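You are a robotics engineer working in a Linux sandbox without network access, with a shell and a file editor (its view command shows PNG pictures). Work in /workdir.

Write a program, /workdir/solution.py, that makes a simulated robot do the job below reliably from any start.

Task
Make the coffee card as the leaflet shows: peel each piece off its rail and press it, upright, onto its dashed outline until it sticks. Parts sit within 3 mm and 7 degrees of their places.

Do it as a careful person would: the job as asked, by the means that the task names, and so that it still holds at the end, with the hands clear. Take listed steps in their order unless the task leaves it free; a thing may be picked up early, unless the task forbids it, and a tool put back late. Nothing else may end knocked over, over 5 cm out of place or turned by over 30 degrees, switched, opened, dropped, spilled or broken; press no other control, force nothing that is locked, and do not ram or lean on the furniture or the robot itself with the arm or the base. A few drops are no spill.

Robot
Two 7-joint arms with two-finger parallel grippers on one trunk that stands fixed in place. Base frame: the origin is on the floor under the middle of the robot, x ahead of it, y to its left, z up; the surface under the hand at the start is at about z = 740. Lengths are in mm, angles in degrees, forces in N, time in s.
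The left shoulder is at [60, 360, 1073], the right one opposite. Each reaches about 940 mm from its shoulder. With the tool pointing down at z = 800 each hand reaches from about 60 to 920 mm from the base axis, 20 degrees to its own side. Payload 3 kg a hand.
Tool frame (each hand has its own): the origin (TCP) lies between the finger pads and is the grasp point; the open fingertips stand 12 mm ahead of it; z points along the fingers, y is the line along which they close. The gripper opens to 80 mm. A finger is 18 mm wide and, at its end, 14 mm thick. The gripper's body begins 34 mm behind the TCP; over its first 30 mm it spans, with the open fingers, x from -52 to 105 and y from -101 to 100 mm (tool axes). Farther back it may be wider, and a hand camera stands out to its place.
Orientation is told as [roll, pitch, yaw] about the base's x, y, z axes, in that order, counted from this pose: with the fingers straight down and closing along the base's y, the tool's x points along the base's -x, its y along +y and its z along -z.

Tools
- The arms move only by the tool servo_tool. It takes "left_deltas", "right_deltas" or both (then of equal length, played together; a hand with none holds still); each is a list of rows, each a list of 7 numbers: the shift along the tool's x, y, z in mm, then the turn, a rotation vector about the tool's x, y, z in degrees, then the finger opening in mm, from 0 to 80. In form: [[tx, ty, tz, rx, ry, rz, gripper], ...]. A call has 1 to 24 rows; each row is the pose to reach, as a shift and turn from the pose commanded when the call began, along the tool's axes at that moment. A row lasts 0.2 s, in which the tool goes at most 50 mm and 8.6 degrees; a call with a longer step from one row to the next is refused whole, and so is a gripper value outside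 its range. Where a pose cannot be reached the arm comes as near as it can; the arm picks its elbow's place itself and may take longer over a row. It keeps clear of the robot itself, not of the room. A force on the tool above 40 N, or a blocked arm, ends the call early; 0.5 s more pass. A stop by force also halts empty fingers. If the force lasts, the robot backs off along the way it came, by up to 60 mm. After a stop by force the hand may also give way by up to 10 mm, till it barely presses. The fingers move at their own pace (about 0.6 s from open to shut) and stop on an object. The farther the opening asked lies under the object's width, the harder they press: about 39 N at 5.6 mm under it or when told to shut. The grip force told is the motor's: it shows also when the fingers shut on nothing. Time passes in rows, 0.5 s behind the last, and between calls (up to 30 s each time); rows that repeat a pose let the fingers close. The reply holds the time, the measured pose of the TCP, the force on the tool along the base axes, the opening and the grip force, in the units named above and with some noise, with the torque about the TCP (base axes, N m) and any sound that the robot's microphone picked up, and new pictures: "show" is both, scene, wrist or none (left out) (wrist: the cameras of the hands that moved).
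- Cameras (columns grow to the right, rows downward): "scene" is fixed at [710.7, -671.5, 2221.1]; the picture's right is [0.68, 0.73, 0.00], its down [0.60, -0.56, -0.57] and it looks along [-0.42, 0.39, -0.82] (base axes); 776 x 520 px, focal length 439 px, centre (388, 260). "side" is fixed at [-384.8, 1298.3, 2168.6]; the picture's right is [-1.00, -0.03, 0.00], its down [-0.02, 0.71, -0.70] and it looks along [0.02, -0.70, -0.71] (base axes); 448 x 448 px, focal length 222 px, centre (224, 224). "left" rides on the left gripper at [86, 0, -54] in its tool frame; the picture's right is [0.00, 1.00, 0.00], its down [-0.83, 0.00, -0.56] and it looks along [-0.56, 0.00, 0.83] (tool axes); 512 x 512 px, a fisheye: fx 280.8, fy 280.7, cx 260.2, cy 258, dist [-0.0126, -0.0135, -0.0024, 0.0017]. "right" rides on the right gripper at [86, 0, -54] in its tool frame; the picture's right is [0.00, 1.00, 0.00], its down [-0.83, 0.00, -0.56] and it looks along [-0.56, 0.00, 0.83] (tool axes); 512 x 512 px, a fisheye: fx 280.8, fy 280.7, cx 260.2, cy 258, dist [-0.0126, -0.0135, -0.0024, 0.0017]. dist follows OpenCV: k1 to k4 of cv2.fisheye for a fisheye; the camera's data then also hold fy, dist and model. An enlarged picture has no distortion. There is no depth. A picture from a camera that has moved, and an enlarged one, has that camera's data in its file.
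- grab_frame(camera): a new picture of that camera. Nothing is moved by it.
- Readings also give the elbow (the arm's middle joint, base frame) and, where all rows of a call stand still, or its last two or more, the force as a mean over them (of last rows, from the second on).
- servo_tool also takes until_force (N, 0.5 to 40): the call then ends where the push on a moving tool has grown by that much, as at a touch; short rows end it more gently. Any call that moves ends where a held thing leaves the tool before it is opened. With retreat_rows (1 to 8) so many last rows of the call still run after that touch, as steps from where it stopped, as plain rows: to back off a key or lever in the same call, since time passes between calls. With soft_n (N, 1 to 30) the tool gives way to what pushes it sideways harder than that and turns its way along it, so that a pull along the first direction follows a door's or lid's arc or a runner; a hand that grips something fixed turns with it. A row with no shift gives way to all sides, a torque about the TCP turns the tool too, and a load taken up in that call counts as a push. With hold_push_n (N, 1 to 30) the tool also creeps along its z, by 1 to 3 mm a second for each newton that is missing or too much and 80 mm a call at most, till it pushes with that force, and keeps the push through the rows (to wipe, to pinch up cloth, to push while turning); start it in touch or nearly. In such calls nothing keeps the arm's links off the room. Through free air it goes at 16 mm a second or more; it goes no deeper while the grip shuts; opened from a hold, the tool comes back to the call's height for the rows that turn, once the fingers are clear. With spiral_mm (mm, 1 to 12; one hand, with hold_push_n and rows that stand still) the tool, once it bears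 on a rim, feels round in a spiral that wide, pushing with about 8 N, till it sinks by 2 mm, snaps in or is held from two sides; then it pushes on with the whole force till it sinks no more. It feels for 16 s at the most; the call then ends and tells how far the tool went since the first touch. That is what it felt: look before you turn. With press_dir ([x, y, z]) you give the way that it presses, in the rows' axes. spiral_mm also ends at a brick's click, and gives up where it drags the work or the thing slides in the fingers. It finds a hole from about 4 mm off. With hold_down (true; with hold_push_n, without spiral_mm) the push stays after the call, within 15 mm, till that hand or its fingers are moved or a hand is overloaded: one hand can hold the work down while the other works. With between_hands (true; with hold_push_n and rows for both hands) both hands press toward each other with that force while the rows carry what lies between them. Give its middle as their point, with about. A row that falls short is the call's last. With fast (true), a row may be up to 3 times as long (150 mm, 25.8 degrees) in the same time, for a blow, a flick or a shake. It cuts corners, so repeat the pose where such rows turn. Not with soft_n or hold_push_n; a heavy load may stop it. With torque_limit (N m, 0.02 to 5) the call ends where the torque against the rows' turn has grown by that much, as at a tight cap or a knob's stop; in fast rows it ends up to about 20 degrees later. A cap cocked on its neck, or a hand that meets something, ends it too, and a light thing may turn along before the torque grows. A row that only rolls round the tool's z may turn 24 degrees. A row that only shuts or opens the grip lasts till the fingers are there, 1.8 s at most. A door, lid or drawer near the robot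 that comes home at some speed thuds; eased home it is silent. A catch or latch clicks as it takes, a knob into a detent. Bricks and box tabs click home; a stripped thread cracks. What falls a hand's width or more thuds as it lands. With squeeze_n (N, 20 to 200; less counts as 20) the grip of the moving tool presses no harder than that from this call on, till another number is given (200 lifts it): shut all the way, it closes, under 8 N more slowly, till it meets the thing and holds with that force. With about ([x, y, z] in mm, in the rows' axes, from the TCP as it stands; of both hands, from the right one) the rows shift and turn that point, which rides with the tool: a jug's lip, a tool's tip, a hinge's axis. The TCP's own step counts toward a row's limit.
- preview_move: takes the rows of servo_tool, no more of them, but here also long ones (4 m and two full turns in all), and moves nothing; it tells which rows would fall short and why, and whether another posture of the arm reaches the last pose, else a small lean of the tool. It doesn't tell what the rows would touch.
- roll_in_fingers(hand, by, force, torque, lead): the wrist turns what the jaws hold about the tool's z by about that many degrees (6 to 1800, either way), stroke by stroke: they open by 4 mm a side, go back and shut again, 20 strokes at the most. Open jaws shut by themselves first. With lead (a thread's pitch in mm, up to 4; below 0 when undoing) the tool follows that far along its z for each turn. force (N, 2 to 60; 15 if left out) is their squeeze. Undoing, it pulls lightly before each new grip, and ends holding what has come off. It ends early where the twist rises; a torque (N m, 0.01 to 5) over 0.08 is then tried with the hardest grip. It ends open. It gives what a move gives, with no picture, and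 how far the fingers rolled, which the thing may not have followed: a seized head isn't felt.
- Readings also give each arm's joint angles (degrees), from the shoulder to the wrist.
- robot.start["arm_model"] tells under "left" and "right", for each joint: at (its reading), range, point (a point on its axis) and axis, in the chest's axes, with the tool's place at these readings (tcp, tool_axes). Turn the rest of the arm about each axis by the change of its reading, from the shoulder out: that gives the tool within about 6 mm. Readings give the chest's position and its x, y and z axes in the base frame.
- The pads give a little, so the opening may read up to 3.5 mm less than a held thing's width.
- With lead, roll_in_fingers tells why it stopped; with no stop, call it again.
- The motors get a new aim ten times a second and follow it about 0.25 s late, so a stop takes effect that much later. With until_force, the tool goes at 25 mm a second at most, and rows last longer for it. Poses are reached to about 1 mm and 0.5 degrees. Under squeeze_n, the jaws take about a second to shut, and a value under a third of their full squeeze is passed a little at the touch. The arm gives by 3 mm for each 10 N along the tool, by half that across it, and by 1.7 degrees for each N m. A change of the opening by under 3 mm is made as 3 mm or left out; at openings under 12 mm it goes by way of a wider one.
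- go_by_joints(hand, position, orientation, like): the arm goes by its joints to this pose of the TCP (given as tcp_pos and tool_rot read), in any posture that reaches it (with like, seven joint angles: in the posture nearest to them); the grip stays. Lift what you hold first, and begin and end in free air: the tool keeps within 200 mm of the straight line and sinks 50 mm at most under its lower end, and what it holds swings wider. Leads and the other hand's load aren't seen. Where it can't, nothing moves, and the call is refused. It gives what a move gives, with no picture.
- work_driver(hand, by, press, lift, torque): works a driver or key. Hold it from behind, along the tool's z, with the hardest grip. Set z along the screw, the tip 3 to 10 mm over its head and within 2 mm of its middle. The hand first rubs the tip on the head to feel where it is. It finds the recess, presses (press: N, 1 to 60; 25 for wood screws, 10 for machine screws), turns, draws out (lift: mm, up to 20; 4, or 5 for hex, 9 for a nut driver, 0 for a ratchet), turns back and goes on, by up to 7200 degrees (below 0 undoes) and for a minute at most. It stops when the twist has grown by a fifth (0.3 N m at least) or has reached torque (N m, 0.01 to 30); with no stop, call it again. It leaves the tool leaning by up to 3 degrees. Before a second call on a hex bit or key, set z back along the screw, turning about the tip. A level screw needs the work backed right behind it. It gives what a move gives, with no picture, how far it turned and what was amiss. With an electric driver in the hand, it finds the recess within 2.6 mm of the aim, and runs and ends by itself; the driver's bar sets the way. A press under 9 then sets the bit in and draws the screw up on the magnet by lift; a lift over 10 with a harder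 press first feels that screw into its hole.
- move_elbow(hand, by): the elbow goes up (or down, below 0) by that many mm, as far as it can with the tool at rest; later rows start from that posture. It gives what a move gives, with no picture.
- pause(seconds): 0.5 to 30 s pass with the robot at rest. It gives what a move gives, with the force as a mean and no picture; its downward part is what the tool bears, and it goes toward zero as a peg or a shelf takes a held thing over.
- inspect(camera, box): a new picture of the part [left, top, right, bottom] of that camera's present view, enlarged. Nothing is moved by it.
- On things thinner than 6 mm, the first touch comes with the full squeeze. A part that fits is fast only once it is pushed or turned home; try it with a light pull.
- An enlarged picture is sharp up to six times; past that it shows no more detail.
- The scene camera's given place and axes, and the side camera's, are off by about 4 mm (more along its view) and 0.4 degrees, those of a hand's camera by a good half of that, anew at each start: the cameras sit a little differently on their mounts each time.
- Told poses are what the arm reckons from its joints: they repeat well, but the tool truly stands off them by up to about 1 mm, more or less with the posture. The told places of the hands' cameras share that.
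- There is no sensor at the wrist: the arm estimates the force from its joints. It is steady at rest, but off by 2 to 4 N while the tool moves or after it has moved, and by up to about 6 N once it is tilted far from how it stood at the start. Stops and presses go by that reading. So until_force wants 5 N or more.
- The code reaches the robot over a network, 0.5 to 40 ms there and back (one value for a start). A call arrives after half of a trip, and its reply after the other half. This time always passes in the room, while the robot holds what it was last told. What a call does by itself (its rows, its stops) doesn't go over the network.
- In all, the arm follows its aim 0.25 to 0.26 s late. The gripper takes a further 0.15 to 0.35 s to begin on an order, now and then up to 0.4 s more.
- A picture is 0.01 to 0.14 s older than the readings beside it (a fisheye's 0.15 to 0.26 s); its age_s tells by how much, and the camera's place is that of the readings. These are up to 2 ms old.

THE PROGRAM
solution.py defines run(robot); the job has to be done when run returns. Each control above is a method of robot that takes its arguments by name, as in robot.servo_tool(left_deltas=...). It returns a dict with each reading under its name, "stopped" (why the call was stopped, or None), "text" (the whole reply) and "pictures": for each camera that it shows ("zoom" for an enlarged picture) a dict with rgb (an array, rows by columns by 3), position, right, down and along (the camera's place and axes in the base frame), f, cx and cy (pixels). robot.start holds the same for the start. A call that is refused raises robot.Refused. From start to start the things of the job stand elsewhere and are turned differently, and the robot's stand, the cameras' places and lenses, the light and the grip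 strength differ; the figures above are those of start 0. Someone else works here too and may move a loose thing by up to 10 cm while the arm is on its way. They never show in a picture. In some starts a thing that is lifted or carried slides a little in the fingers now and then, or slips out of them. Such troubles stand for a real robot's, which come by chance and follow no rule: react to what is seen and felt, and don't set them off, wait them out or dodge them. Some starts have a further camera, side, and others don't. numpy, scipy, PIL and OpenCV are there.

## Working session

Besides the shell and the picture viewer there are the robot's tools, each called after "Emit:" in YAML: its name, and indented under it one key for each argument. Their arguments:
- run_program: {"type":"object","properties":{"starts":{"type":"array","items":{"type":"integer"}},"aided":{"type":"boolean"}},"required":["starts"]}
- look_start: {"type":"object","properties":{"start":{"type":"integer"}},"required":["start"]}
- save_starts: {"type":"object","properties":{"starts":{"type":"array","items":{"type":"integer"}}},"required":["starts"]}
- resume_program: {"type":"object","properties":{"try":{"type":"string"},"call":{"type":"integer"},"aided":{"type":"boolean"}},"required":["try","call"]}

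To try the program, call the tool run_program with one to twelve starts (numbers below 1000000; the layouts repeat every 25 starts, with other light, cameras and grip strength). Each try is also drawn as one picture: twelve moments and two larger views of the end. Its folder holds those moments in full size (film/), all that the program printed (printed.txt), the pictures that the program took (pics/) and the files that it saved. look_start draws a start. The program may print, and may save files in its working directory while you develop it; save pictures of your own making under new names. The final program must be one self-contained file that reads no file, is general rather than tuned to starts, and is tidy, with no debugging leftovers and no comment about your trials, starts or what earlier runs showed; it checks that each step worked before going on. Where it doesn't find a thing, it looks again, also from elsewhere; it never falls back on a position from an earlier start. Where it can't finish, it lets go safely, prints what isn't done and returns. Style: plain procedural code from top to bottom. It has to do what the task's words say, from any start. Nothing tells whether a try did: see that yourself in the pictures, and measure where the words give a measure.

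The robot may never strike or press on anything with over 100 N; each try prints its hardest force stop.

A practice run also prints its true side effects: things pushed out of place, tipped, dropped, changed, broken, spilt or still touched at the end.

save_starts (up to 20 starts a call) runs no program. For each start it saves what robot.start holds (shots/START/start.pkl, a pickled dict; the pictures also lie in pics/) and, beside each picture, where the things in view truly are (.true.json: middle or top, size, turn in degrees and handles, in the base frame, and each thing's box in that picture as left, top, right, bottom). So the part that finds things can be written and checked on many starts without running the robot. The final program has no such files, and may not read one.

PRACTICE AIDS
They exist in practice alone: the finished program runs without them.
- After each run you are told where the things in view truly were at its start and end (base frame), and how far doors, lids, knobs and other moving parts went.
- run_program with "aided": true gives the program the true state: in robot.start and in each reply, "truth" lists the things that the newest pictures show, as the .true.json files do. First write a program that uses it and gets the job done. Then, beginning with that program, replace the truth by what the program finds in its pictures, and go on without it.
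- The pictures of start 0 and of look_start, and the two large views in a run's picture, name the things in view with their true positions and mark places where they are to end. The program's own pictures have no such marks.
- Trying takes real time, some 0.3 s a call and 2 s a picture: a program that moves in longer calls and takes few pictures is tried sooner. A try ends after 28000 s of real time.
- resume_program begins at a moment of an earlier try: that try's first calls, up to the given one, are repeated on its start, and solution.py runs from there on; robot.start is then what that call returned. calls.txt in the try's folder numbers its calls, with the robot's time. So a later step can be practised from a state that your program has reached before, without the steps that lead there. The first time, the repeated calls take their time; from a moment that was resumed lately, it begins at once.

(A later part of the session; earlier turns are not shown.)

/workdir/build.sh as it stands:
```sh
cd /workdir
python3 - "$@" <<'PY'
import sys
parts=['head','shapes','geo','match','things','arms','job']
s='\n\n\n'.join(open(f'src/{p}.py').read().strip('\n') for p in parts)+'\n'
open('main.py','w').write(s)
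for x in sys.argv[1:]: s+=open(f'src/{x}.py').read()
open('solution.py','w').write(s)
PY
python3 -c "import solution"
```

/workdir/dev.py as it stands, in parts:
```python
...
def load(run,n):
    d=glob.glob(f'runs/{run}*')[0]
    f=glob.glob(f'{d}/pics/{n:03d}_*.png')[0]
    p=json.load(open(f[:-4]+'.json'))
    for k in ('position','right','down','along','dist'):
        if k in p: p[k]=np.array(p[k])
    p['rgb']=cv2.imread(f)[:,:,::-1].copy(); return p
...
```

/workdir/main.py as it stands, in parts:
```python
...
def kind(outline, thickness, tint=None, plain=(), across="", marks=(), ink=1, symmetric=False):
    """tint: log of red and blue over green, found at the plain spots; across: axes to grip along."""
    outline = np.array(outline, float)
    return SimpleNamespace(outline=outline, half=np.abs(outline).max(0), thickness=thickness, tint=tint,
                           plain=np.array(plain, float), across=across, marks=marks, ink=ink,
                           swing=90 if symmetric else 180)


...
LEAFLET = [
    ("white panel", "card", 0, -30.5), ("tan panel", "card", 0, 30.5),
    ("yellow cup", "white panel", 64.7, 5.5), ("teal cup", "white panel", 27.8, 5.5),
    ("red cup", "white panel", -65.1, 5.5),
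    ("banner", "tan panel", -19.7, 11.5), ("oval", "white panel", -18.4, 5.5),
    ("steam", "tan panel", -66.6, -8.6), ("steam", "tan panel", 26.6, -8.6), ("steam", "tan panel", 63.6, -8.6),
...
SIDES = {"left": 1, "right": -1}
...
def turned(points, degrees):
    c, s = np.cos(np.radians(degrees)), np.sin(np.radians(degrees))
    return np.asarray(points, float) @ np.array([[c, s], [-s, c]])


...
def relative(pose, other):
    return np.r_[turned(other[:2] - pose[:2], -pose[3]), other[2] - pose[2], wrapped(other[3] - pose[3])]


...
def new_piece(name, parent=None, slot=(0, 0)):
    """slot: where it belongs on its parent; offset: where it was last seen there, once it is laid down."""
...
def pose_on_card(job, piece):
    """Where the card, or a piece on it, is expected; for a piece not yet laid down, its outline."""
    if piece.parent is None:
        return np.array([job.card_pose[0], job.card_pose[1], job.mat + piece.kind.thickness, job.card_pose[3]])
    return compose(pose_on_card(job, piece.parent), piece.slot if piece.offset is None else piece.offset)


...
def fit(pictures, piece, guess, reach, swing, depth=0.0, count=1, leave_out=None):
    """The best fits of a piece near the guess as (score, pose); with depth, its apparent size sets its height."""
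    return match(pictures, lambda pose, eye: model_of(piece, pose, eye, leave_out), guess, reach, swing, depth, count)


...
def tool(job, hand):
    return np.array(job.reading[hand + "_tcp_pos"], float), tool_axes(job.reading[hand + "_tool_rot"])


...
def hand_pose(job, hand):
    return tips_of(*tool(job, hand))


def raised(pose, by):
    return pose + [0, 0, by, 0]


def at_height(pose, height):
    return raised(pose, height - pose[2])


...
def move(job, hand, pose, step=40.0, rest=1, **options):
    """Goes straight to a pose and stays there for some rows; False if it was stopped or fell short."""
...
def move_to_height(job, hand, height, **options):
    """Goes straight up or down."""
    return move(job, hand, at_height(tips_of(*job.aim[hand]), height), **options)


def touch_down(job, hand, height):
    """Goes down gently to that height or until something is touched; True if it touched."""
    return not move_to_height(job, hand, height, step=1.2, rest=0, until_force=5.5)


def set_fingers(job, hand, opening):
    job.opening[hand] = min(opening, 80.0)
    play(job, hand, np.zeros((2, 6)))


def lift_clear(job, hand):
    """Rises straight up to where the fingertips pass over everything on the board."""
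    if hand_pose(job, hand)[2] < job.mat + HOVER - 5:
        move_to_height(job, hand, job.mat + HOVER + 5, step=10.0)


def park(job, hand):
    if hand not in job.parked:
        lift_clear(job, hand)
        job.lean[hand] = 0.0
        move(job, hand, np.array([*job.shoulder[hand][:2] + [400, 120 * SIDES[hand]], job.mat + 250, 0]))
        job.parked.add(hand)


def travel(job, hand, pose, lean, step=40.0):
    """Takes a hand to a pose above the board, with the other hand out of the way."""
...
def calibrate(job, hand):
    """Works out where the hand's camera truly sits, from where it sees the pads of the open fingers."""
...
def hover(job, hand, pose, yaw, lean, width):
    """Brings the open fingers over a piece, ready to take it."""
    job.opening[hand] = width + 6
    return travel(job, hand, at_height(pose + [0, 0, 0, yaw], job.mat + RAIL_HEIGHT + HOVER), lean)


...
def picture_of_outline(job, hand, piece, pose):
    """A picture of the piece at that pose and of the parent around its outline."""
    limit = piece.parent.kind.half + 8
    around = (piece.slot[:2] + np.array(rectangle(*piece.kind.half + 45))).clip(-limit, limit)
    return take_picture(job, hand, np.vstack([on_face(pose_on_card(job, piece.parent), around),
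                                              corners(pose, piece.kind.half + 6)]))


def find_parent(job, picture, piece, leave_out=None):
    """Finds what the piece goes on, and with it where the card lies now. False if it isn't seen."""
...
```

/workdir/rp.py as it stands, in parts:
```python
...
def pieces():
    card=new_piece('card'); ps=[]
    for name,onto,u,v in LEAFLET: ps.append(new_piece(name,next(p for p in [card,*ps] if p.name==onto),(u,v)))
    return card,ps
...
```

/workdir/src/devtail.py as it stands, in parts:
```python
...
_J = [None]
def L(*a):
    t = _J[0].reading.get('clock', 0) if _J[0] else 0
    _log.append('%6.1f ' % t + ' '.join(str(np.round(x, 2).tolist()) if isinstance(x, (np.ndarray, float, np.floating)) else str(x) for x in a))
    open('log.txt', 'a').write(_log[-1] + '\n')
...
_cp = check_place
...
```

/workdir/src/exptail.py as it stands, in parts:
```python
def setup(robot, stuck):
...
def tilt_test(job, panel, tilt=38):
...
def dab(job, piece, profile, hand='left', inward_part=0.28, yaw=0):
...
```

```bash
cd /workdir && grep -n " 310.4 s\| 30[6-9]\.. s\| 31[0-9]\.. s" runs/035_start6/calls.txt; cat > src/exp1.py <<'EOF'


def run(robot):
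    job = setup(robot, (0, 2, 3, 4, 6, 10, 11, 12))
    tilt_test(job, job.pieces[0], 45)
EOF
sh build.sh devtail exptail exp1; grep -A45 "state at\|check_place => " runs/035_start6/log.txt | grep -v "fit\|held" | tail -62 | head -45 | cut -c1-150
```

```text
201:201 306.2 s servo_tool
202:202 306.3 s inspect
203:203 306.6 s inspect
204:204 310.4 s servo_tool
205:205 314.5 s servo_tool
206:206 315.8 s servo_tool
207:207 315.9 s inspect
208:208 317.7 s servo_tool
209:209 318.4 s servo_tool
 314.5          l 18 [651.3, -4.3, 781.1, -89.9] err [-3.1, 0.1, -2.3, -0.1] F [-1.6, -0.2, -0.3] gap 46.0 0.1  
 315.8          l 4 [655.1, -4.6, 783.1, -89.9] err [0.7, -0.2, -0.3, -0.1] F [-2.0, 0.8, -2.1] gap 46.0 0.1  
 315.8   check_place ...
 315.8   check_place => True 0.5,0.0,0.6
 317.7          l 2 [655.3, -4.2, 783.4, -90.0] err [0.9, 0.1, 0.0, -0.2] F [-1.7, 0.4, -1.4] gap 0.0 29.7  
 318.4          l 1 [654.7, -4.6, 770.4, -89.1] err [0.7, -0.1, 0.0, -0.1] F [-1.3, 1.3, -2.1] gap 0.0 30.0  
 320.2          l 6 [653.9, -4.5, 762.4, -89.1] err [-0.1, 0.0, 0.0, -0.1] F [-1.6, 1.3, -1.8] gap 0.0 30.1  
 321.3          l 3 [654.0, -4.6, 760.8, -89.1] err [0.0, -0.1, 0.1, -0.1] F [-1.3, 1.3, -1.3] gap 0.0 30.4  
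 324.8          l 15 [654.0, -4.7, 759.8, -89.1] err [0.4, -0.4, 1.1, -0.1] F [-1.0, 0.2, 1.6] gap 0.0 30.0  
 326.2          l 4 [654.0, -4.6, 759.9, -89.1] err [0.0, -0.1, -0.8, -0.1] F [-0.8, 0.0, -0.4] gap 0.0 30.1  
 327.1          l 2 [653.8, -4.5, 769.7, -89.1] err [-0.2, 0.0, -0.7, -0.1] F [-0.6, 1.3, -0.4] gap 0.0 30.6  
 328.2          l 3 [653.8, -4.6, 781.5, -89.1] err [-0.2, -0.1, 0.1, -0.1] F [-0.4, 0.9, -1.9] gap 50.4 0.1  
 329.6          l 4 [653.7, 32.0, 784.4, -89.6] err [-0.2, -0.4, 0.0, 0.1] F [-0.9, -0.1, -1.0] gap 46.2 0.0  
 329.6   check_place ...
 329.6   check_place => True 0.0,0.4,1.1
 331.4          l 2 [653.9, 32.5, 784.4, -89.7] err [0.0, 0.2, 0.0, -0.0] F [-1.2, 0.0, -1.2] gap 0.0 29.7  
 332.2          l 1 [654.6, 33.1, 770.0, -88.7] err [0.6, 0.5, -0.4, -0.2] F [-1.0, 0.4, -0.7] gap 0.0 30.2  
 333.7          l 5 [654.1, 32.2, 762.2, -88.7] err [0.1, -0.4, -0.2, -0.2] F [-0.6, 2.2, -1.1] gap 0.0 30.2  
 334.8          l 3 [653.9, 32.4, 761.4, -88.7] err [-0.1, -0.2, 0.7, -0.2] F [-1.3, 1.2, -0.8] gap 0.0 30.0  
 338.8          l 17 [654.1, 33.4, 759.9, -88.6] err [0.7, 0.4, 2.2, -0.1] F [-3.3, 1.1, 3.6] gap 0.0 30.5  
 340.5          l 6 [653.6, 32.7, 760.0, -88.6] err [-0.4, 0.1, -0.7, -0.1] F [-2.0, 1.1, -0.3] gap 0.0 30.4  
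 341.6          l 2 [654.2, 33.0, 770.1, -88.7] err [0.3, 0.3, -0.3, -0.2] F [-1.6, 0.6, -1.8] gap 0.0 30.6  
 342.7          l 3 [653.8, 33.3, 780.7, -88.7] err [-0.2, 0.6, -0.7, -0.2] F [-2.6, -0.7, -2.7] gap 49.5 0.1  
 344.5          l 6 [653.8, 125.7, 784.1, -90.6] err [0.5, 0.0, -0.3, -0.2] F [-0.7, -1.1, -0.9] gap 45.5 0.0  
 344.5   check_place ...
 344.5   check_place => True 0.1,0.7,0.9
 346.3          l 2 [653.8, 125.7, 784.2, -90.6] err [0.5, 0.0, -0.2, -0.2] F [-0.8, -1.2, -0.9] gap 0.0 27.3  
 347.1          l 1 [653.2, 125.1, 770.3, -89.6] err [-0.2, 0.0, -0.1, -0.2] F [-1.9, 0.4, -0.4] gap 0.0 26.9  
 348.6          l 5 [652.8, 124.7, 762.1, -89.6] err [-0.6, -0.4, -0.3, -0.2] F [-1.8, 0.8, -1.9] gap 0.0 26.8  
 349.7          l 3 [653.6, 124.5, 760.8, -89.6] err [0.2, -0.6, 0.1, -0.2] F [-2.2, 0.3, -0.9] gap 0.0 27.6  
 354.3          l 20 [653.0, 124.9, 759.7, -89.6] err [0.5, -0.6, 3.5, -0.2] F [-1.2, -1.9, 5.8] gap 0.0 27.5  
 356.8          l 10 [653.1, 125.2, 760.9, -89.6] err [-0.3, 0.1, 0.2, -0.2] F [-0.3, 0.1, 0.3] gap 0.0 26.9  
 357.8          l 2 [653.4, 125.8, 770.6, -89.6] err [0.0, 0.7, 0.2, -0.2] F [-2.0, 0.0, -2.6] gap 0.0 27.2  
 358.9          l 3 [653.5, 125.2, 781.5, -89.6] err [0.0, -0.1, 0.1, -0.2] F [-2.0, -1.1, -2.1] gap 49.9 0.1  
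 360.4          l 5 [653.4, 77.2, 784.1, -90.1] err [0.5, 0.1, -0.3, -0.3] F [-1.4, 0.9, -1.1] gap 46.0 0.0  
 360.4   check_place ...
 360.4   check_place => True -0.3,-0.7,-0.1
 362.4          l 2 [653.4, 77.2, 784.1, -90.1] err [0.5, 0.1, -0.3, -0.3] F [-1.2, 1.0, -1.2] gap 0.0 30.0  
 363.2          l 1 [652.9, 76.9, 768.2, -90.1] err [0.2, -0.4, 0.8, -0.1] F [-2.6, -0.9, -1.4] gap 0.0 30.0  
 364.9          l 6 [653.0, 77.4, 759.6, -90.1] err [0.3, 0.1, 0.2, -0.1] F [-2.1, 0.4, -0.6] gap 0.0 30.1  
 366.1          l 3 [652.1, 77.5, 757.3, -90.1] err [-0.6, 0.2, -0.4, -0.1] F [-0.4, 0.3, 0.4] gap 0.0 30.0  
 371.4          l 24 [652.0, 77.5, 756.9, -90.1] err [0.7, -0.6, 5.7, -0.1] F [-2.0, 1.3, 8.6] gap 0.0 29.6  
 374.7          l 14 [651.9, 77.7, 757.9, -90.1] err [-0.8, 0.4, 0.2, -0.1] F [-0.9, 0.6, -1.3] gap 0.0 29.6  
 375.7          l 2 [652.3, 77.3, 767.5, -90.1] err [-0.2, -0.1, 0.1, -0.1] F [-0.6, -0.1, -3.0] gap 0.0 29.8  
 376.8          l 3 [652.2, 77.4, 781.1, -90.1] err [-0.3, 0.0, -0.3, -0.1] F [-0.5, 1.3, -2.2] gap 49.7 0.1  
```

Emit:
resume_program:
  try: "035_start6"
  call: 204

```text
start 6: the program ran to its end; ended at 360 s after 34 calls; force stops 0; side effects: none; picture: runs/036_start6/film.png
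truly, at the start (base frame, mm): tan ribbed panel middle [680.0, 285.0, 760.0], turned -90.0 degrees; white lower panel middle [585.0, 285.0, 760.0], turned -90.0 degrees; red cup cutout middle [595.0, -165.0, 761.0], turned -90.0 degrees; steam cutout middle [680.0, -166.0, 761.0], turned -90.0 degrees; teal cup cutout middle [595.0, -220.0, 761.0], turned -90.0 degrees; steam cutout middle [680.0, -221.0, 761.0], turned -90.0 degrees; yellow cup cutout middle [595.0, -110.0, 761.0], turned -90.0 degrees; steam cutout middle [680.0, -111.0, 761.0], turned -90.0 degrees; oval coffee label middle [770.0, 330.0, 761.0], turned -90.0 degrees; pink greeting banner middle [770.0, 240.0, 761.0], turned -90.0 degrees; green project board middle [680.0, 60.0, 749.0], turned -90.0 degrees; large brown card middle [680.0, 60.0, 751.0], turned -90.0 degrees
truly, at the end (base frame, mm): tan ribbed panel middle [679.0, 285.0, 760.0], turned -90.0 degrees; white lower panel middle [649.0, 60.0, 758.0], turned -90.0 degrees; red cup cutout middle [681.0, 185.0, 753.0], turned -41.0 degrees; steam cutout middle [680.0, -166.0, 761.0], turned -90.0 degrees; small heart cutout middle [640.0, 149.0, 761.0], turned 63.0 degrees; teal cup cutout middle [659.0, 158.0, 761.0], turned -99.0 degrees; steam cutout middle [680.0, -221.0, 761.0], turned -90.0 degrees; small heart cutout middle [658.0, 188.0, 755.0], turned 123.0 degrees; yellow cup cutout middle [643.0, 121.0, 754.0], turned -93.0 degrees; steam cutout middle [680.0, -111.0, 761.0], turned -90.0 degrees; small heart cutout middle [647.0, 157.0, 753.0], turned 143.0 degrees; oval coffee label middle [649.0, 154.0, 756.0], turned -115.0 degrees; pink greeting banner middle [769.0, 240.0, 761.0], turned -90.0 degrees; large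 brown card middle [680.0, 60.0, 757.0], turned -90.0 degrees; green project board middle [680.0, 60.0, 749.0], turned -90.0 degrees; coffee card leaflet middle [961.0, 103.0, 873.0], turned -91.0 degrees
tilt pics 10 ye:0.7(0.7>0.2) he:1.1(0.8>0.1) te:3.1(0.7>0.2) he:2.1(0.6>0.1) re:0.9(0.7>0.2) he:0.4(0.9>0.1) ov:2.4(0.9>0.3)
```

```bash
cd /workdir && cat > src/exp1.py <<'EOF'


def run(robot):
    job = setup(robot, (0, 2, 3, 4, 6, 10))
    for i in (10, 6):
        dab(job, job.pieces[i], [(2.5, 0.5, 10), (-3, 6, 0)])
    tilt_test(job, job.pieces[0], 45)
EOF
sh build.sh devtail exptail exp1
```

```text
(no output)
```

Emit:
resume_program:
  try: "031_start6"
  call: 202

```text
start 6: the program ran to its end; ended at 407 s after 54 calls; force stops 0; side effects: none; picture: runs/037_start6/film.png
truly, at the start (base frame, mm): tan ribbed panel middle [680.0, 285.0, 760.0], turned -90.0 degrees; white lower panel middle [585.0, 285.0, 760.0], turned -90.0 degrees; red cup cutout middle [595.0, -165.0, 761.0], turned -90.0 degrees; steam cutout middle [680.0, -166.0, 761.0], turned -90.0 degrees; teal cup cutout middle [595.0, -220.0, 761.0], turned -90.0 degrees; steam cutout middle [680.0, -221.0, 761.0], turned -90.0 degrees; yellow cup cutout middle [595.0, -110.0, 761.0], turned -90.0 degrees; steam cutout middle [680.0, -111.0, 761.0], turned -90.0 degrees; oval coffee label middle [770.0, 330.0, 761.0], turned -90.0 degrees; pink greeting banner middle [770.0, 240.0, 761.0], turned -90.0 degrees; green project board middle [680.0, 60.0, 749.0], turned -90.0 degrees; large brown card middle [680.0, 60.0, 751.0], turned -90.0 degrees
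truly, at the end (base frame, mm): tan ribbed panel middle [679.0, 285.0, 760.0], turned -90.0 degrees; white lower panel middle [647.0, 60.0, 753.0], turned -90.0 degrees; red cup cutout middle [653.0, 125.0, 755.0], turned -90.0 degrees; steam cutout middle [679.0, -166.0, 761.0], turned -90.0 degrees; small heart cutout middle [759.0, -165.0, 761.0], turned -90.0 degrees; teal cup cutout middle [653.0, 32.0, 755.0], turned -90.0 degrees; steam cutout middle [679.0, -221.0, 761.0], turned -90.0 degrees; small heart cutout middle [759.0, -220.0, 761.0], turned -90.0 degrees; yellow cup cutout middle [653.0, -6.0, 755.0], turned -90.0 degrees; steam cutout middle [679.0, -111.0, 761.0], turned -90.0 degrees; small heart cutout middle [652.0, 127.0, 758.0], turned -90.0 degrees; oval coffee label middle [653.0, 84.0, 755.0], turned -89.0 degrees; pink greeting banner middle [769.0, 240.0, 761.0], turned -90.0 degrees; large brown card middle [679.0, 60.0, 751.0], turned -90.0 degrees; green project board middle [679.0, 60.0, 749.0], turned -90.0 degrees; coffee card leaflet middle [961.0, 103.0, 873.0], turned -91.0 degrees
heart red cup 2.5:4.9(z-0.3) -3.0:-0.2(z1.6)
oval white panel 2.5:5.6(z-0.2) -3.0:-2.3(z2.9)
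tilt pics 12 ye:0.7(0.7>0.7) te:0.5(0.8>0.8) re:0.2(0.7>0.8) he:0.2(0.9>0.9) ov:5.6(0.9>0.8)
```

View /workdir/start0/pics/000_scene.png

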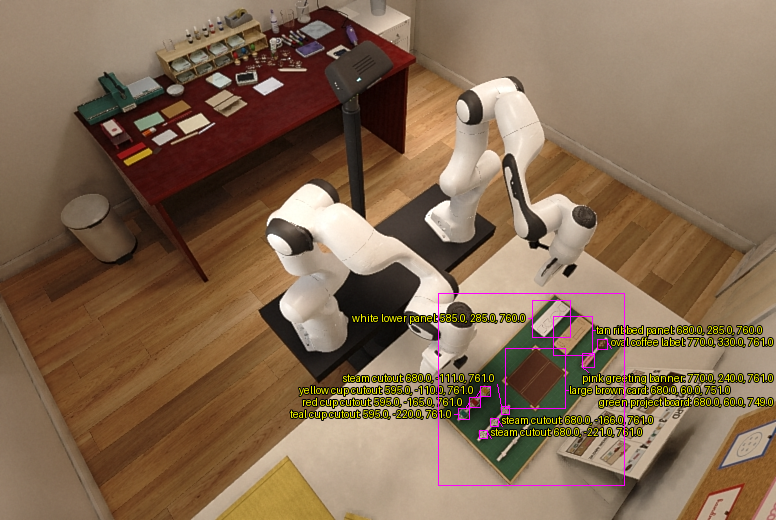

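```bash
cd /workdir && grep -v "fit\|held" runs/037_start6/log.txt | grep -A22 "check_place" | sed -n 1,32p | cut -c1-150; cat src/things.py
```

```text
 351.9   check_place ...
 351.9   check_place => True 0.1,0.1,0.9
 353.6          l 2 [653.3, 124.8, 784.2, -89.8] err [0.2, -0.6, 0.2, -0.0] F [-0.7, -0.8, -2.0] gap 0.0 27.6  
 354.5          l 1 [652.1, 125.0, 769.8, -89.3] err [-0.2, 0.2, -0.2, -0.1] F [-0.3, 0.6, -0.6] gap 0.0 27.6  
 356.1          l 5 [651.8, 125.2, 762.4, -89.3] err [-0.5, 0.4, 0.4, -0.1] F [-0.1, -0.6, 0.5] gap 0.0 27.5  
 357.2          l 3 [653.0, 124.9, 760.3, -89.3] err [0.7, 0.1, 0.0, -0.1] F [-1.9, -0.4, 0.9] gap 0.0 27.8  
 361.1          l 17 [652.4, 125.1, 759.7, -89.3] err [0.7, 0.0, 2.4, -0.1] F [-1.5, -0.7, 5.4] gap 0.0 27.4  
 361.9          l 1 [652.2, 125.1, 761.6, -89.3] err [-0.1, 0.3, -1.2, -0.1] F [-0.6, 0.6, 0.3] gap 0.0 27.8  
 362.8          l 2 [652.0, 125.1, 769.4, -89.3] err [-0.2, 0.2, -0.6, -0.1] F [-2.3, 0.1, -2.1] gap 0.0 27.6  
 363.9          l 3 [652.5, 125.2, 780.6, -89.3] err [0.3, 0.3, -0.4, -0.1] F [-1.2, 0.2, -2.2] gap 50.4 0.1  
 365.5          l 5 [651.9, 75.8, 783.7, -90.2] err [-0.7, -0.7, -0.3, -0.1] F [-1.5, 0.3, -2.0] gap 46.2 0.1  
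 365.5   check_place ...
 365.5   check_place => True -0.4,0.1,0.0
 367.6          l 2 [651.9, 75.8, 783.7, -90.2] err [-0.7, -0.7, -0.3, -0.1] F [-1.5, 0.4, -2.2] gap 0.0 30.6  
 368.3          l 1 [653.1, 77.1, 767.6, -90.2] err [0.6, -0.0, 0.6, -0.4] F [-2.2, 0.2, -0.6] gap 0.0 30.4  
 370.0          l 6 [652.1, 76.6, 758.8, -90.2] err [-0.4, -0.5, -0.2, -0.4] F [-1.5, 0.0, -0.1] gap 0.0 30.7  
 371.2          l 3 [652.4, 76.6, 757.6, -90.2] err [-0.1, -0.5, 0.3, -0.4] F [-1.5, -1.7, -0.1] gap 0.0 30.7  
 375.1          l 17 [652.3, 76.8, 756.8, -90.2] err [0.5, -0.6, 2.5, -0.4] F [-0.8, -0.7, 5.5] gap 0.0 30.3  
 376.0          l 1 [652.1, 77.0, 759.9, -90.2] err [-0.4, -0.1, 0.1, -0.4] F [-0.5, -0.4, -2.4] gap 0.0 30.0  
 376.9          l 2 [652.5, 77.0, 766.7, -90.2] err [0.1, -0.1, -0.3, -0.4] F [-1.1, -1.1, -1.0] gap 0.0 31.1  
 378.1          l 3 [652.0, 77.6, 780.8, -89.7] err [-0.4, 0.5, -0.2, 0.1] F [-2.5, 0.7, -1.7] gap 49.9 0.1  
 379.4          l 4 [646.7, 58.5, 783.6, -89.7] err [-0.2, 0.2, -0.4, 0.2] F [-1.6, 0.5, -1.0] gap 61.8 0.0  
 379.4   check_place ...
 379.4   check_place => True 0.5,-0.6,-0.1
 381.9          l 3 [646.9, 58.1, 763.6, -89.7] err [0.1, -0.2, -0.4, 0.2] F [-0.6, 0.5, -0.9] gap 61.8 0.0  
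 383.1          l 3 [647.0, 58.4, 756.3, -89.7] err [0.2, 0.1, 0.3, 0.2] F [-0.3, -0.4, -0.7] gap 61.8 0.1  
 385.0          l 9 [646.6, 57.8, 752.0, -89.7] err [-0.3, -0.5, 6.0, 0.2] F [-0.3, 1.0, 0.2] gap 61.8 0.1 stopped in row 7 (left hand): TOUCH 
 385.9          l 2 [646.6, 57.7, 752.0, -89.6] err [-0.2, -0.6, -0.1, 0.3] F [0.0, 1.5, -0.1] gap 61.8 0.0  
 386.9          l 2 [646.8, 58.0, 752.0, -90.0] err [-0.0, -0.3, -0.1, -0.1] F [-1.7, -0.4, -0.9] gap 57.9 0.1  
 388.0          l 2 [646.8, 58.0, 752.0, -90.0] err [-0.0, -0.3, -0.1, -0.1] F [-1.2, -0.4, -1.5] gap 55.0 18.7  
 390.6          l 10 [646.9, 58.6, 763.7, -90.0] err [0.1, 0.3, -0.4, -0.1] F [-0.8, -0.6, -2.6] gap 55.0 19.3  
 393.1          l 10 [646.7, 58.2, 861.9, -90.0] err [-0.1, -0.1, -0.2, -0.1] F [-0.4, 0.1, -1.6] gap 55.0 18.6  
# ---------------------------------------------------------------- finding the pieces

def new_piece(name, parent=None, slot=(0, 0)):
    """slot: where it belongs on its parent; offset: where it was last seen there, once it is laid down."""
    piece = SimpleNamespace(name=name, kind=KINDS[name], parent=parent, children=[], offset=None, stuck=False,
                            slot=np.array([*slot, KINDS[name].thickness, 0.0]))
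    if parent:
        parent.children.append(piece)
    return piece


def pose_on_card(job, piece):
    """Where the card, or a piece on it, is expected; for a piece not yet laid down, its outline."""
    if piece.parent is None:
        return np.array([job.card_pose[0], job.card_pose[1], job.mat + piece.kind.thickness, job.card_pose[3]])
    return compose(pose_on_card(job, piece.parent), piece.slot if piece.offset is None else piece.offset)


def over_card(job, pose):
    return (np.abs(relative(job.card_pose, pose)[:2]) < job.card.kind.half + 5).all()


def strokes(line, inset=0.0, edge=1, ink=0):
    points, normals = sampled(line, inset)
    return np.c_[points, np.zeros(len(points)), normals, np.tile([edge, ink], (len(points), 1))]


def model_of(piece, pose, eye, leave_out=None):
    """A piece's edges as the eye sees them, with its print, its free outlines and the pieces on it."""
    rim = strokes(piece.kind.outline)
    facing = ((relative(pose, np.r_[eye, 0])[:2] - rim[:, :2]) * rim[:, 3:5]).sum(1) > 0.25 * (eye[2] - pose[2])
    parts = [rim, rim[facing] - [0, 0, piece.kind.thickness, 0, 0, 0, 0]]
    parts += [strokes(*mark) for mark in piece.kind.marks]
    for child in piece.children:
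        if child is leave_out:
            continue
        if child.stuck:
            offset, part = child.offset, model_of(child, compose(pose, child.offset), eye, leave_out)
        else:
            offset, part = child.slot * [1, 1, 0, 1], strokes(child.kind.outline, DASH_INSET, 0, piece.kind.ink)
        parts.append(np.c_[on_face(offset, part[:, :2]) + part[:, :3] * [0, 0, 1],
                           turned(part[:, 3:5], offset[3]), part[:, 5:]])
    return np.vstack(parts)


def looks_like(pictures, piece, pose):
    """Whether the face has the piece's colour and stands out, which a mere dashed outline doesn't."""
    around = sampled(piece.kind.outline, -2.0)[0]
    shades = []
    for points in (piece.kind.plain, around):
        colours, shown = colours_at(pictures, on_face(pose, points)[None])
        if not shown.any():
            return False
        shades.append(np.log(colours[shown] + 20))
    face = np.median(shades[0], 0)
    return (np.linalg.norm(face[[0, 2]] - face[1] - piece.kind.tint) < 0.4
            and np.percentile(np.linalg.norm(shades[1] - face, axis=1), 70) > 0.25)


def fit(pictures, piece, guess, reach, swing, depth=0.0, count=1, leave_out=None):
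    """The best fits of a piece near the guess as (score, pose); with depth, its apparent size sets its height."""
    return match(pictures, lambda pose, eye: model_of(piece, pose, eye, leave_out), guess, reach, swing, depth, count)


def find(pictures, piece, guess, reach, swing, depth=0.0, count=1, least=GOOD_FIT):
    """The poses of the fits that are good in shape and colour, the best first."""
    return [pose for score, pose in fit(pictures, piece, guess, reach, swing, depth, count)
            if score > least and looks_like(pictures, piece, pose)]


def track(picture, piece, guess, swing, least, leave_out=None):
    """The pose of a partly hidden piece, or None. Farther from the guess it has to fit clearly better."""
    near_score, near = fit([picture], piece, guess, 2.5, swing, leave_out=leave_out)[0]
    far_score, far = fit([picture], piece, guess, 12, swing, count=3, leave_out=leave_out)[0]
    if far_score > max(near_score + 0.1, GOOD_FIT):
        return far
    return near if near_score > least else None


def brought_to(picture, pose, height):
    """A fitted pose, slid along its sight line to a height that is known better."""
    return np.r_[seen_at(picture["position"], pose[:3], height), height, pose[3]]


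def find_board(picture, height):
    """The pose of the green board in a wide picture, and whether all of it is in view."""
    under = np.array([*picture["position"][:2], height, 0.0])
    view, shown = top_view([picture], under, (300, 300), 0.5)
    red, green, blue = np.log(view + 20).transpose(2, 0, 1)
    mask = shown & (green - red > 0.17) & (green > blue - 0.05)
    mask = cv2.morphologyEx(mask.astype(np.uint8), cv2.MORPH_OPEN, np.ones((3, 3), np.uint8))
    blobs = cv2.findContours(mask, cv2.RETR_EXTERNAL, cv2.CHAIN_APPROX_SIMPLE)[0]
    if not blobs or max(map(cv2.contourArea, blobs)) < 2000:
        return None, False
    middle, size, angle = cv2.minAreaRect(max(blobs, key=cv2.contourArea))
    angle += 90 * (size[0] < size[1])
    pose = compose(under, np.array([2 * (middle[0] - 300), 2 * (middle[1] - 300), 0, angle % 180 - 180]))
    return pose, np.abs(2 * np.sort(size)[::-1] - BOARD).max() < 40
```

```bash
cd /workdir && ls runs/035_start6/film | head -3; ls shots/6/pics 2>/dev/null; python3 - <<'EOF'
import json,numpy as np,glob
from PIL import Image, ImageDraw
f=sorted(glob.glob('/workdir/shots/6/pics/*scene.png')) or sorted(glob.glob('/workdir/pics/*6*scene.png'))
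print(f)
im=Image.open(f[0]).convert('RGB'); c=json.load(open(f[0].replace('.png','.json'))); print(c)
def pr(p):
    d=np.array(p)-c['position']; return (c['cx']+c['f']*(d@c['right'])/(d@c['along']), c['cy']+c['f']*(d@c['down'])/(d@c['along']))
im=im.resize((im.width*2,im.height*2)); D=ImageDraw.Draw(im)
for cx,cy in ((620,510),(440,100)):
    q=[pr((cx+a*64,cy+b*89,740)) for a,b in ((-1,-1),(1,-1),(1,1),(-1,1),(-1,-1))]
    D.line([(2*x,2*y) for x,y in q],fill='red',width=2)
im.resize((im.width//2,im.height//2)).save('my/a.png')
EOF
```

```text
00_0s.png
01_37s.png
02_62s.png
000_left.json
000_left.png
000_left.true.json
000_right.json
000_right.png
000_right.true.json
000_scene.json
000_scene.png
000_scene.true.json
000_side.json
000_side.png
000_side.true.json
['/workdir/shots/6/pics/000_scene.png']
{'position': [283.5, 942.4, 2261.6], 'right': [-0.9293, 0.3694, 0.0], 'down': [0.3053, 0.7679, -0.5632], 'along': [-0.2081, -0.5233, -0.8263], 'f': 415.1, 'cx': 388.0, 'cy': 260.0, 'age_s': 0.135}
```

View /workdir/my/a.png

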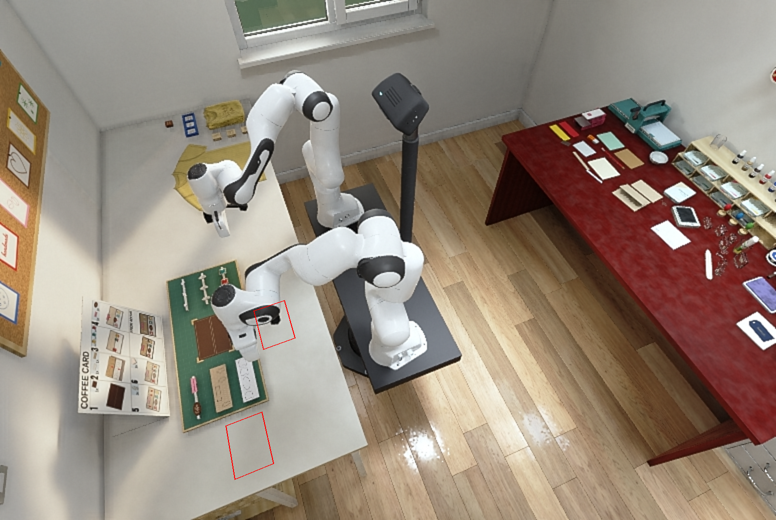

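```bash
cd /workdir && cat > src/rig.py <<'EOF'


def to_table(job, where=(690, 505)):
    panel = job.pieces[0]
    pose = pose_on_card(job, panel); hand, yaw, width = 'left', 0, 56.0
    hover(job, hand, pose, yaw, 0.0, width); _cp(job, panel, hand); pose = pose_on_card(job, panel)
    g = pose.copy()
    move(job, hand, raised(g, 10), step=10.); move(job, hand, raised(g, 2), step=4.); touch_down(job, hand, g[2] - 8)
    g = at_height(g, hand_pose(job, hand)[2] + 0.1); move(job, hand, g, step=2.)
    set_fingers(job, hand, width + 2); set_fingers(job, hand, width - 3)
    move(job, hand, raised(g, 12), step=1.5); move(job, hand, raised(g, 40), step=4.)
    d = np.array([*(where - job.card_pose[:2]), 0, 0])
    move(job, hand, raised(g + d / 2, 40), step=12., rest=0); move(job, hand, raised(g + d, 40), step=12.)
    move(job, hand, raised(g + d, -6), step=4.); touch_down(job, hand, g[2] - 16)
    print('set down at', hand_pose(job, hand)[2] - g[2])
    job.mat += hand_pose(job, hand)[2] - g[2]; job.mat_felt = dict.fromkeys(SIDES, job.mat); job.card_pose = job.card_pose + d
    set_fingers(job, hand, width + 6); lift_clear(job, hand)


def rig_setup(robot, stuck, where=(690, 505), mat=740.):
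    start = robot.start
    card = new_piece("card"); pieces = []
    for name, onto, u, v in LEAFLET:
        pieces.append(new_piece(name, next(piece for piece in [card, *pieces] if piece.name == onto), (u, v)))
    for p in [pieces[i] for i in stuck]: p.stuck = True; p.offset = p.slot.copy()
    shoulder = {h: np.array([60., 360. * s, 1073.]) for h, s in SIDES.items()}
    job = SimpleNamespace(robot=robot, reading=start, shoulder=shoulder, card=card, pieces=pieces, card_pose=np.array([*where, mat + 1, -90]),
                          loose={}, mat=mat, board=np.array([700., 80, 751, -90]), parked={'right'},
                          opening=dict.fromkeys(SIDES, 80.0), lean=dict.fromkeys(SIDES, 0.0), mount={}, mount_error={})
    job.aim = {hand: tool(job, hand) for hand in SIDES}; _J[0] = job; job.mat_felt = dict.fromkeys(SIDES, job.mat)
    hand = 'left'; park(job, hand); set_fingers(job, hand, 80); set_fingers(job, hand, 80); calibrate(job, hand)
    return job


def measure(job, piece, hand='left'):
    """Pose of white, and offsets of the piece and its parent."""
    white = job.pieces[0]; base = piece if piece.parent is white else piece.parent
    pose = pose_on_card(job, piece)
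    job.opening[hand] = 60; job.parked.discard(hand)
    move(job, hand, at_height(pose, job.mat + 33), step=25., rest=3)
    picture = picture_of_outline(job, hand, base, pose_on_card(job, base))
    ok = find_parent(job, picture, base, leave_out=base); r = []
    for p in ([base] if base is piece else [base, piece]):
        sc, w = fit([picture], p, pose_on_card(job, p), 4, 12, leave_out=piece)[0]
        p.offset = relative(pose_on_card(job, p.parent), w); r.append(p.offset.copy()); ok = ok and sc > 0.4
    return r if ok else None


def poke(job, piece, profile, hand='left', inward_part=0.28):
    spot = pose_on_card(job, piece)
    set_fingers(job, hand, 0.0)
    move(job, hand, raised(spot, 8), step=20.0, rest=0)
    move(job, hand, raised(spot, 2), step=4.0, rest=3)
    idle = np.array(job.reading[hand + "_ft_force"]); out = []
    inward = job.shoulder[hand][:2] - spot[:2]
    direction = np.array([*inward_part * inward / np.linalg.norm(inward), -1, 0])
    surface = raised(spot, -0.3)
    for depth, step, rest in profile:
        move(job, hand, surface + depth * direction if depth > 0 else raised(surface, -depth), step=step, rest=rest)
        if depth > 0: out.append('%.1f' % (job.reading[hand + "_ft_force"][2] - idle[2]))
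    move_to_height(job, hand, spot[2] + 8, step=5.0, rest=0)
    return ','.join(out)


def probe(job, piece, before, hand='left'):
    pose = pose_on_card(job, piece); width = 2 * piece.kind.half[1]
    off = (piece.offset - piece.slot)[1] + ((piece.parent.offset - piece.parent.slot)[1] if piece.parent.name != 'white panel' else 0)
    sign = -1 if off > 0 else 1
    along = np.r_[turned([0, sign], pose[3]), 0, 0]
    card0 = pose.copy()
    set_fingers(job, hand, width + 7); g = at_height(pose, pose[2] - 2.0)
    move(job, hand, g, step=3., rest=1)
    gap = job.reading[hand + '_finger_gap']
    move(job, hand, g + along * ((gap - width) / 2 + 2.2), step=0.8, rest=1)
    move(job, hand, raised(g, 1) + along * ((gap - width) / 2), step=1.5, rest=0); move(job, hand, raised(g, 8) + along * 2, step=4., rest=0)
    after = measure(job, piece, hand)
    if after is None or before is None: return '?'
    moved = (pose_on_card(job, piece) - card0)[:2] @ along[:2]
    slips = [np.linalg.norm((a - b)[:2]) for a, b in zip(after, before)]
    L('PROBE', piece.name, 'moved', moved, 'slips', np.array(slips), 'off', piece.offset - piece.slot)
    if slips[-1] > 0.9: return 'X'
    if slips[0] > 0.9: return 'C'
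    return 'ok' if moved > 1.0 else '?m'


def cycles(job, plan, which=(6, 10, 11, 12)):
    for label, profile in plan:
        out = []
        for i in which:
            piece = job.pieces[i]
            before = measure(job, piece)
            f = poke(job, piece, profile) if profile else ''
            if not profile: move_to_height(job, 'left', pose_on_card(job, piece)[2] + 8, step=10., rest=0)
            out.append('%s/%s' % (probe(job, piece, before), f.split(',')[-1]))
        print(label, ' '.join(out)); L('CYCLE', label, ' '.join(out))
EOF
cat > src/exp1.py <<'EOF'


def run(robot):
    job = setup(robot, (0, 2, 3, 4, 6, 10, 11, 12))
    to_table(job); print('state at', job.reading['clock'])
    light = lambda d: [(d, 0.5, 5), (-1.5, 0.5, 0)]
    cycles(job, [('none', None), ('none', None)] + [('d%.1f' % d, light(d)) for d in (0.5, 1, 1.5, 2, 2.5, 3, 4, 6)])
EOF
sh build.sh devtail exptail rig exp1
```

```text
(no output)
```

Emit:
resume_program:
  try: "035_start6"
  call: 204

```text
start 6: the program ran to its end; ended at 1175 s after 592 calls; force stops 0; side effects: none; picture: runs/038_start6/film.png
truly, at the start (base frame, mm): tan ribbed panel middle [680.0, 285.0, 760.0], turned -90.0 degrees; white lower panel middle [585.0, 285.0, 760.0], turned -90.0 degrees; red cup cutout middle [595.0, -165.0, 761.0], turned -90.0 degrees; steam cutout middle [680.0, -166.0, 761.0], turned -90.0 degrees; teal cup cutout middle [595.0, -220.0, 761.0], turned -90.0 degrees; steam cutout middle [680.0, -221.0, 761.0], turned -90.0 degrees; yellow cup cutout middle [595.0, -110.0, 761.0], turned -90.0 degrees; steam cutout middle [680.0, -111.0, 761.0], turned -90.0 degrees; oval coffee label middle [770.0, 330.0, 761.0], turned -90.0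 degrees; pink greeting banner middle [770.0, 240.0, 761.0], turned -90.0 degrees; green project board middle [680.0, 60.0, 749.0], turned -90.0 degrees; large brown card middle [680.0, 60.0, 751.0], turned -90.0 degrees
truly, at the end (base frame, mm): tan ribbed panel middle [679.0, 285.0, 760.0], turned -90.0 degrees; white lower panel middle [660.0, 506.0, 741.0], turned -91.0 degrees; red cup cutout middle [667.0, 571.0, 743.0], turned -92.0 degrees; steam cutout middle [680.0, -166.0, 761.0], turned -90.0 degrees; small heart cutout middle [663.0, 442.0, 747.0], turned -95.0 degrees; teal cup cutout middle [663.0, 478.0, 743.0], turned -92.0 degrees; steam cutout middle [680.0, -221.0, 761.0], turned -90.0 degrees; small heart cutout middle [664.0, 480.0, 747.0], turned -96.0 degrees; yellow cup cutout middle [671.0, 441.0, 743.0], turned -91.0 degrees; steam cutout middle [680.0, -111.0, 761.0], turned -90.0 degrees; small heart cutout middle [664.0, 573.0, 747.0], turned -95.0 degrees; oval coffee label middle [666.0, 525.0, 743.0], turned -94.0 degrees; pink greeting banner middle [769.0, 240.0, 761.0], turned -90.0 degrees; green project board middle [680.0, 60.0, 749.0], turned -90.0 degrees; large brown card middle [679.0, 60.0, 751.0], turned -90.0 degrees; coffee card leaflet middle [961.0, 103.0, 873.0], turned -91.0 degrees
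set down at -12.100018886246403
state at 362.9
none X/ X/ X/ X/
none X/ X/ X/ X/
d0.5 ok/3.5 X/3.7 X/3.5 X/1.8
d1.0 X/4.1 ok/5.1 X/3.7 C/4.8
d1.5 X/4.6 X/5.0 C/4.6 X/4.7
d2.0 X/4.0 X/6.4 X/5.3 C/3.1
d2.5 X/6.2 X/4.9 X/5.4 X/7.3
d3.0 X/6.0 X/5.7 X/6.3 X/6.0
d4.0 X/10.3 X/8.5 X/8.2 C/11.4
d6.0 X/14.5 X/9.6 X/14.3 X/11.6
```

```bash
cd /workdir && grep "PROBE\|CYCLE" runs/038_start6/log.txt | cut -c1-130 | sed -n 6,40p; grep "fit white" runs/038_start6/log.txt | awk '{print $1,$(NF-13),$(NF-12),$(NF-10)}' | sed -n '3~12p' | head -30 | tr '\n' ';'
```

```text
 425.2 PROBE oval moved 2.38 slips [2.37] off [-0.68, -1.22, 0.0, -0.98]
 437.6 PROBE heart moved 1.89 slips [0.1, 1.62] off [-0.08, 0.29, 0.0, -0.98]
 450.4 PROBE heart moved 1.9 slips [0.12, 1.6] off [0.31, -0.15, 0.0, 0.47]
 463.0 PROBE heart moved 1.75 slips [0.04, 1.86] off [0.76, -0.61, 0.0, -0.62]
 463.0 CYCLE none X/ X/ X/ X/
 484.5 PROBE oval moved 1.04 slips [0.78] off [-1.09, -0.23, 0.0, -0.99]
 505.0 PROBE heart moved 2.61 slips [0.05, 2.78] off [0.24, -2.49, 0.0, -1.74]
 525.7 PROBE heart moved 2.12 slips [0.07, 1.89] off [0.08, -2.02, 0.0, -0.31]
 545.7 PROBE heart moved 2.48 slips [0.12, 2.37] off [0.5, -2.99, 0.0, -1.27]
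 545.7 CYCLE d0.5 ok/3.5 X/3.7 X/3.5 X/1.8
 567.0 PROBE oval moved 2.28 slips [2.14] off [-1.16, 1.9, 0.0, -1.43]
 588.0 PROBE heart moved 1.94 slips [0.12, 0.38] off [0.13, -2.85, 0.0, -1.68]
 609.1 PROBE heart moved 1.96 slips [0.04, 1.64] off [0.01, -0.41, 0.0, -0.9]
 629.3 PROBE heart moved 2.29 slips [2.26, 0.03] off [0.49, -2.95, 0.0, -1.14]
 629.3 CYCLE d1.0 X/4.1 ok/5.1 X/3.7 C/4.8
 650.9 PROBE oval moved 2.36 slips [2.22] off [-1.14, -0.32, 0.0, -1.45]
 671.8 PROBE heart moved 1.5 slips [0.3, 1.46] off [0.13, -1.35, 0.0, -2.32]
 694.0 PROBE heart moved 2.44 slips [2.47, 0.01] off [-0.01, -0.38, 0.0, -0.8]
 715.0 PROBE heart moved 2.32 slips [0.09, 1.91] off [0.54, -4.87, 0.0, -2.21]
 715.0 CYCLE d1.5 X/4.6 X/5.0 C/4.6 X/4.7
 736.7 PROBE oval moved 1.5 slips [1.75] off [-1.03, 1.37, 0.0, -1.49]
 758.1 PROBE heart moved 1.98 slips [0.15, 2.42] off [0.73, 0.97, 0.0, -1.15]
 779.8 PROBE heart moved 2.15 slips [0.07, 2.02] off [0.04, 1.63, 0.0, -1.23]
 800.9 PROBE heart moved 1.65 slips [1.48, 0.05] off [0.54, -4.85, 0.0, -2.23]
 800.9 CYCLE d2.0 X/4.0 X/6.4 X/5.3 C/3.1
 823.3 PROBE oval moved 2.41 slips [2.44] off [-1.1, -1.09, 0.0, -1.64]
 845.3 PROBE heart moved 2.27 slips [0.2, 1.89] off [0.72, -0.92, 0.0, -2.11]
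 868.1 PROBE heart moved 2.36 slips [0.08, 2.63] off [0.04, 4.25, 0.0, -2.48]
 889.9 PROBE heart moved 2.17 slips [0.02, 2.18] off [0.71, -2.66, 0.0, -1.65]
 889.9 CYCLE d2.5 X/6.2 X/4.9 X/5.4 X/7.3
 912.7 PROBE oval moved 1.07 slips [1.18] off [-1.5, 0.05, 0.0, -2.47]
 935.9 PROBE heart moved 2.43 slips [0.11, 2.67] off [0.93, 1.72, 0.0, -1.73]
 959.2 PROBE heart moved 2.77 slips [0.07, 2.64] off [-0.1, 1.6, 0.0, -2.78]
 981.4 PROBE heart moved 2.15 slips [0.07, 2.22] off [0.64, -4.87, 0.0, -2.8]
 981.4 CYCLE d3.0 X/6.0 X/5.7 X/6.3 X/6.0
364.2 0.37] [659.26, 741.9,;402.4 0.32] [659.13, 741.9,;440.2 0.78] [658.74, 741.9,;486.8 0.52] [658.97, 741.9,;548.4 0.44] [658.82, 741.9,;611.4 0.39] [659.99, 741.9,;674.5 0.51] [659.97, 741.9,;739.0 0.5] [660.43, 741.9,;803.5 0.44] [660.13, 741.9,;870.4 0.39] [659.98, 741.9,;938.5 0.47] [660.09, 741.9,;1007.3 0.49] [660.28, 741.9,;1076.9 0.41] [660.12, 741.9,;1152.1 0.4] [659.71, 741.9,;
```

```bash
cd /workdir && tail -12 runs/036_start6/calls.txt; grep -v "fit\|held" runs/036_start6/log.txt | tail -14 | cut -c1-130
```

```text
227 340.2 s servo_tool
228 341.4 s servo_tool
229 343.9 s servo_tool
230 346.5 s servo_tool
231 346.5 s inspect
232 349.1 s servo_tool
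233 351.7 s servo_tool
234 351.7 s inspect
235 354.6 s servo_tool
236 357.3 s servo_tool
237 358.5 s servo_tool
238 359.8 s servo_tool
 334.6          l 3 [648.8, 58.6, 764.1, -89.4] err [0.5, 0.0, 0.1, 0.2] F [-2.0, -0.7, -0.9] gap 62.0 0.1  
 335.9          l 4 [648.7, 58.7, 755.8, -89.3] err [0.4, 0.1, -0.2, 0.3] F [-1.9, 0.6, -0.3] gap 62.0 0.1  
 337.9          l 9 [648.5, 58.7, 752.2, -89.3] err [0.1, 0.1, 6.2, 0.3] F [-2.1, 0.5, 1.9] gap 62.0 0.4 stopped in row 7 (left ha
 338.8          l 2 [648.5, 58.7, 752.2, -89.3] err [0.2, 0.1, -0.1, 0.3] F [-2.3, 0.6, 1.9] gap 62.0 0.1  
 340.2          l 2 [648.5, 58.7, 752.2, -89.3] err [0.2, 0.1, -0.1, 0.3] F [-2.3, 1.3, 0.7] gap 58.1 0.1  
 341.4          l 2 [648.5, 58.7, 752.2, -89.3] err [0.2, 0.1, -0.1, 0.3] F [-2.1, 1.2, 0.3] gap 55.0 19.2  
 343.9          l 10 [648.3, 58.7, 764.4, -89.3] err [-0.0, 0.1, 0.1, 0.3] F [-1.9, -0.7, -2.3] gap 55.0 18.9  
 346.5          l 10 [648.0, 59.2, 862.1, -89.3] err [-0.3, 0.6, -0.2, 0.3] F [-0.5, 0.6, -1.6] gap 55.0 19.1  
 349.1          l 9 [648.4, 58.4, 861.9, -89.7] err [0.1, -0.2, -0.4, -0.1] F [-1.7, 0.6, -0.2] gap 55.0 18.1  
 351.7          l 10 [649.0, 58.8, 862.5, -89.5] err [0.7, 0.2, 0.2, 0.1] F [-0.8, 0.4, -2.1] gap 55.0 18.9  
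 354.6          l 10 [648.2, 58.4, 766.5, -89.5] err [-0.1, -0.2, 0.2, 0.1] F [-0.5, 0.7, -0.7] gap 55.0 18.6  
 357.3          l 12 [648.5, 58.6, 758.1, -89.5] err [0.2, 0.1, 5.3, 0.1] F [0.0, -0.8, 0.9] gap 55.0 18.7 stopped in row 11 (left
 358.5          l 2 [648.5, 58.6, 758.1, -89.5] err [0.2, 0.1, 5.3, 0.1] F [-0.1, -0.8, 0.4] gap 62.0 0.1  
 359.8          l 4 [647.9, 58.8, 780.7, -89.5] err [-0.5, 0.3, -0.3, 0.1] F [-2.9, -0.5, -2.2] gap 62.0 0.0  
```

```bash
cd /workdir && cat > src/exp1.py <<'EOF'


def run(robot):
    job = SimpleNamespace(robot=robot, reading=robot.start, opening={'left': 52.}, lean={'left': 0.}, mat=740.)
    job.aim = {'left': tool(job, 'left')}; _J[0] = job; hand = 'left'
    g = hand_pose(job, hand); d = np.array([10, 445, 0, 0])
    move(job, hand, g + d / 2, step=12., rest=0); move(job, hand, g + d, step=12.)
    move_to_height(job, hand, 748, step=6.); touch_down(job, hand, 736); print('down', hand_pose(job, hand))
    set_fingers(job, hand, 62); move_to_height(job, hand, 800, step=8.)
    robot.start = job.reading
    job = rig_setup(robot, (0, 2, 3, 4, 6, 10, 11, 12), (g[0] + 10 + 30.5, g[1] + 445))
    print('state at', job.reading['clock']); travel(job, hand, np.array([660, 505, 800, -90.]), 0.)
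    light = lambda d: [(d, 0.5, 5), (-1.5, 0.5, 0)]
    cycles(job, [('d%.1f' % d, light(d)) for d in (0.01, 0.5, 1, 1.5, 2, 3, 4, 6)])
EOF
sh build.sh devtail exptail rig exp1
```

```text
(no output)
```

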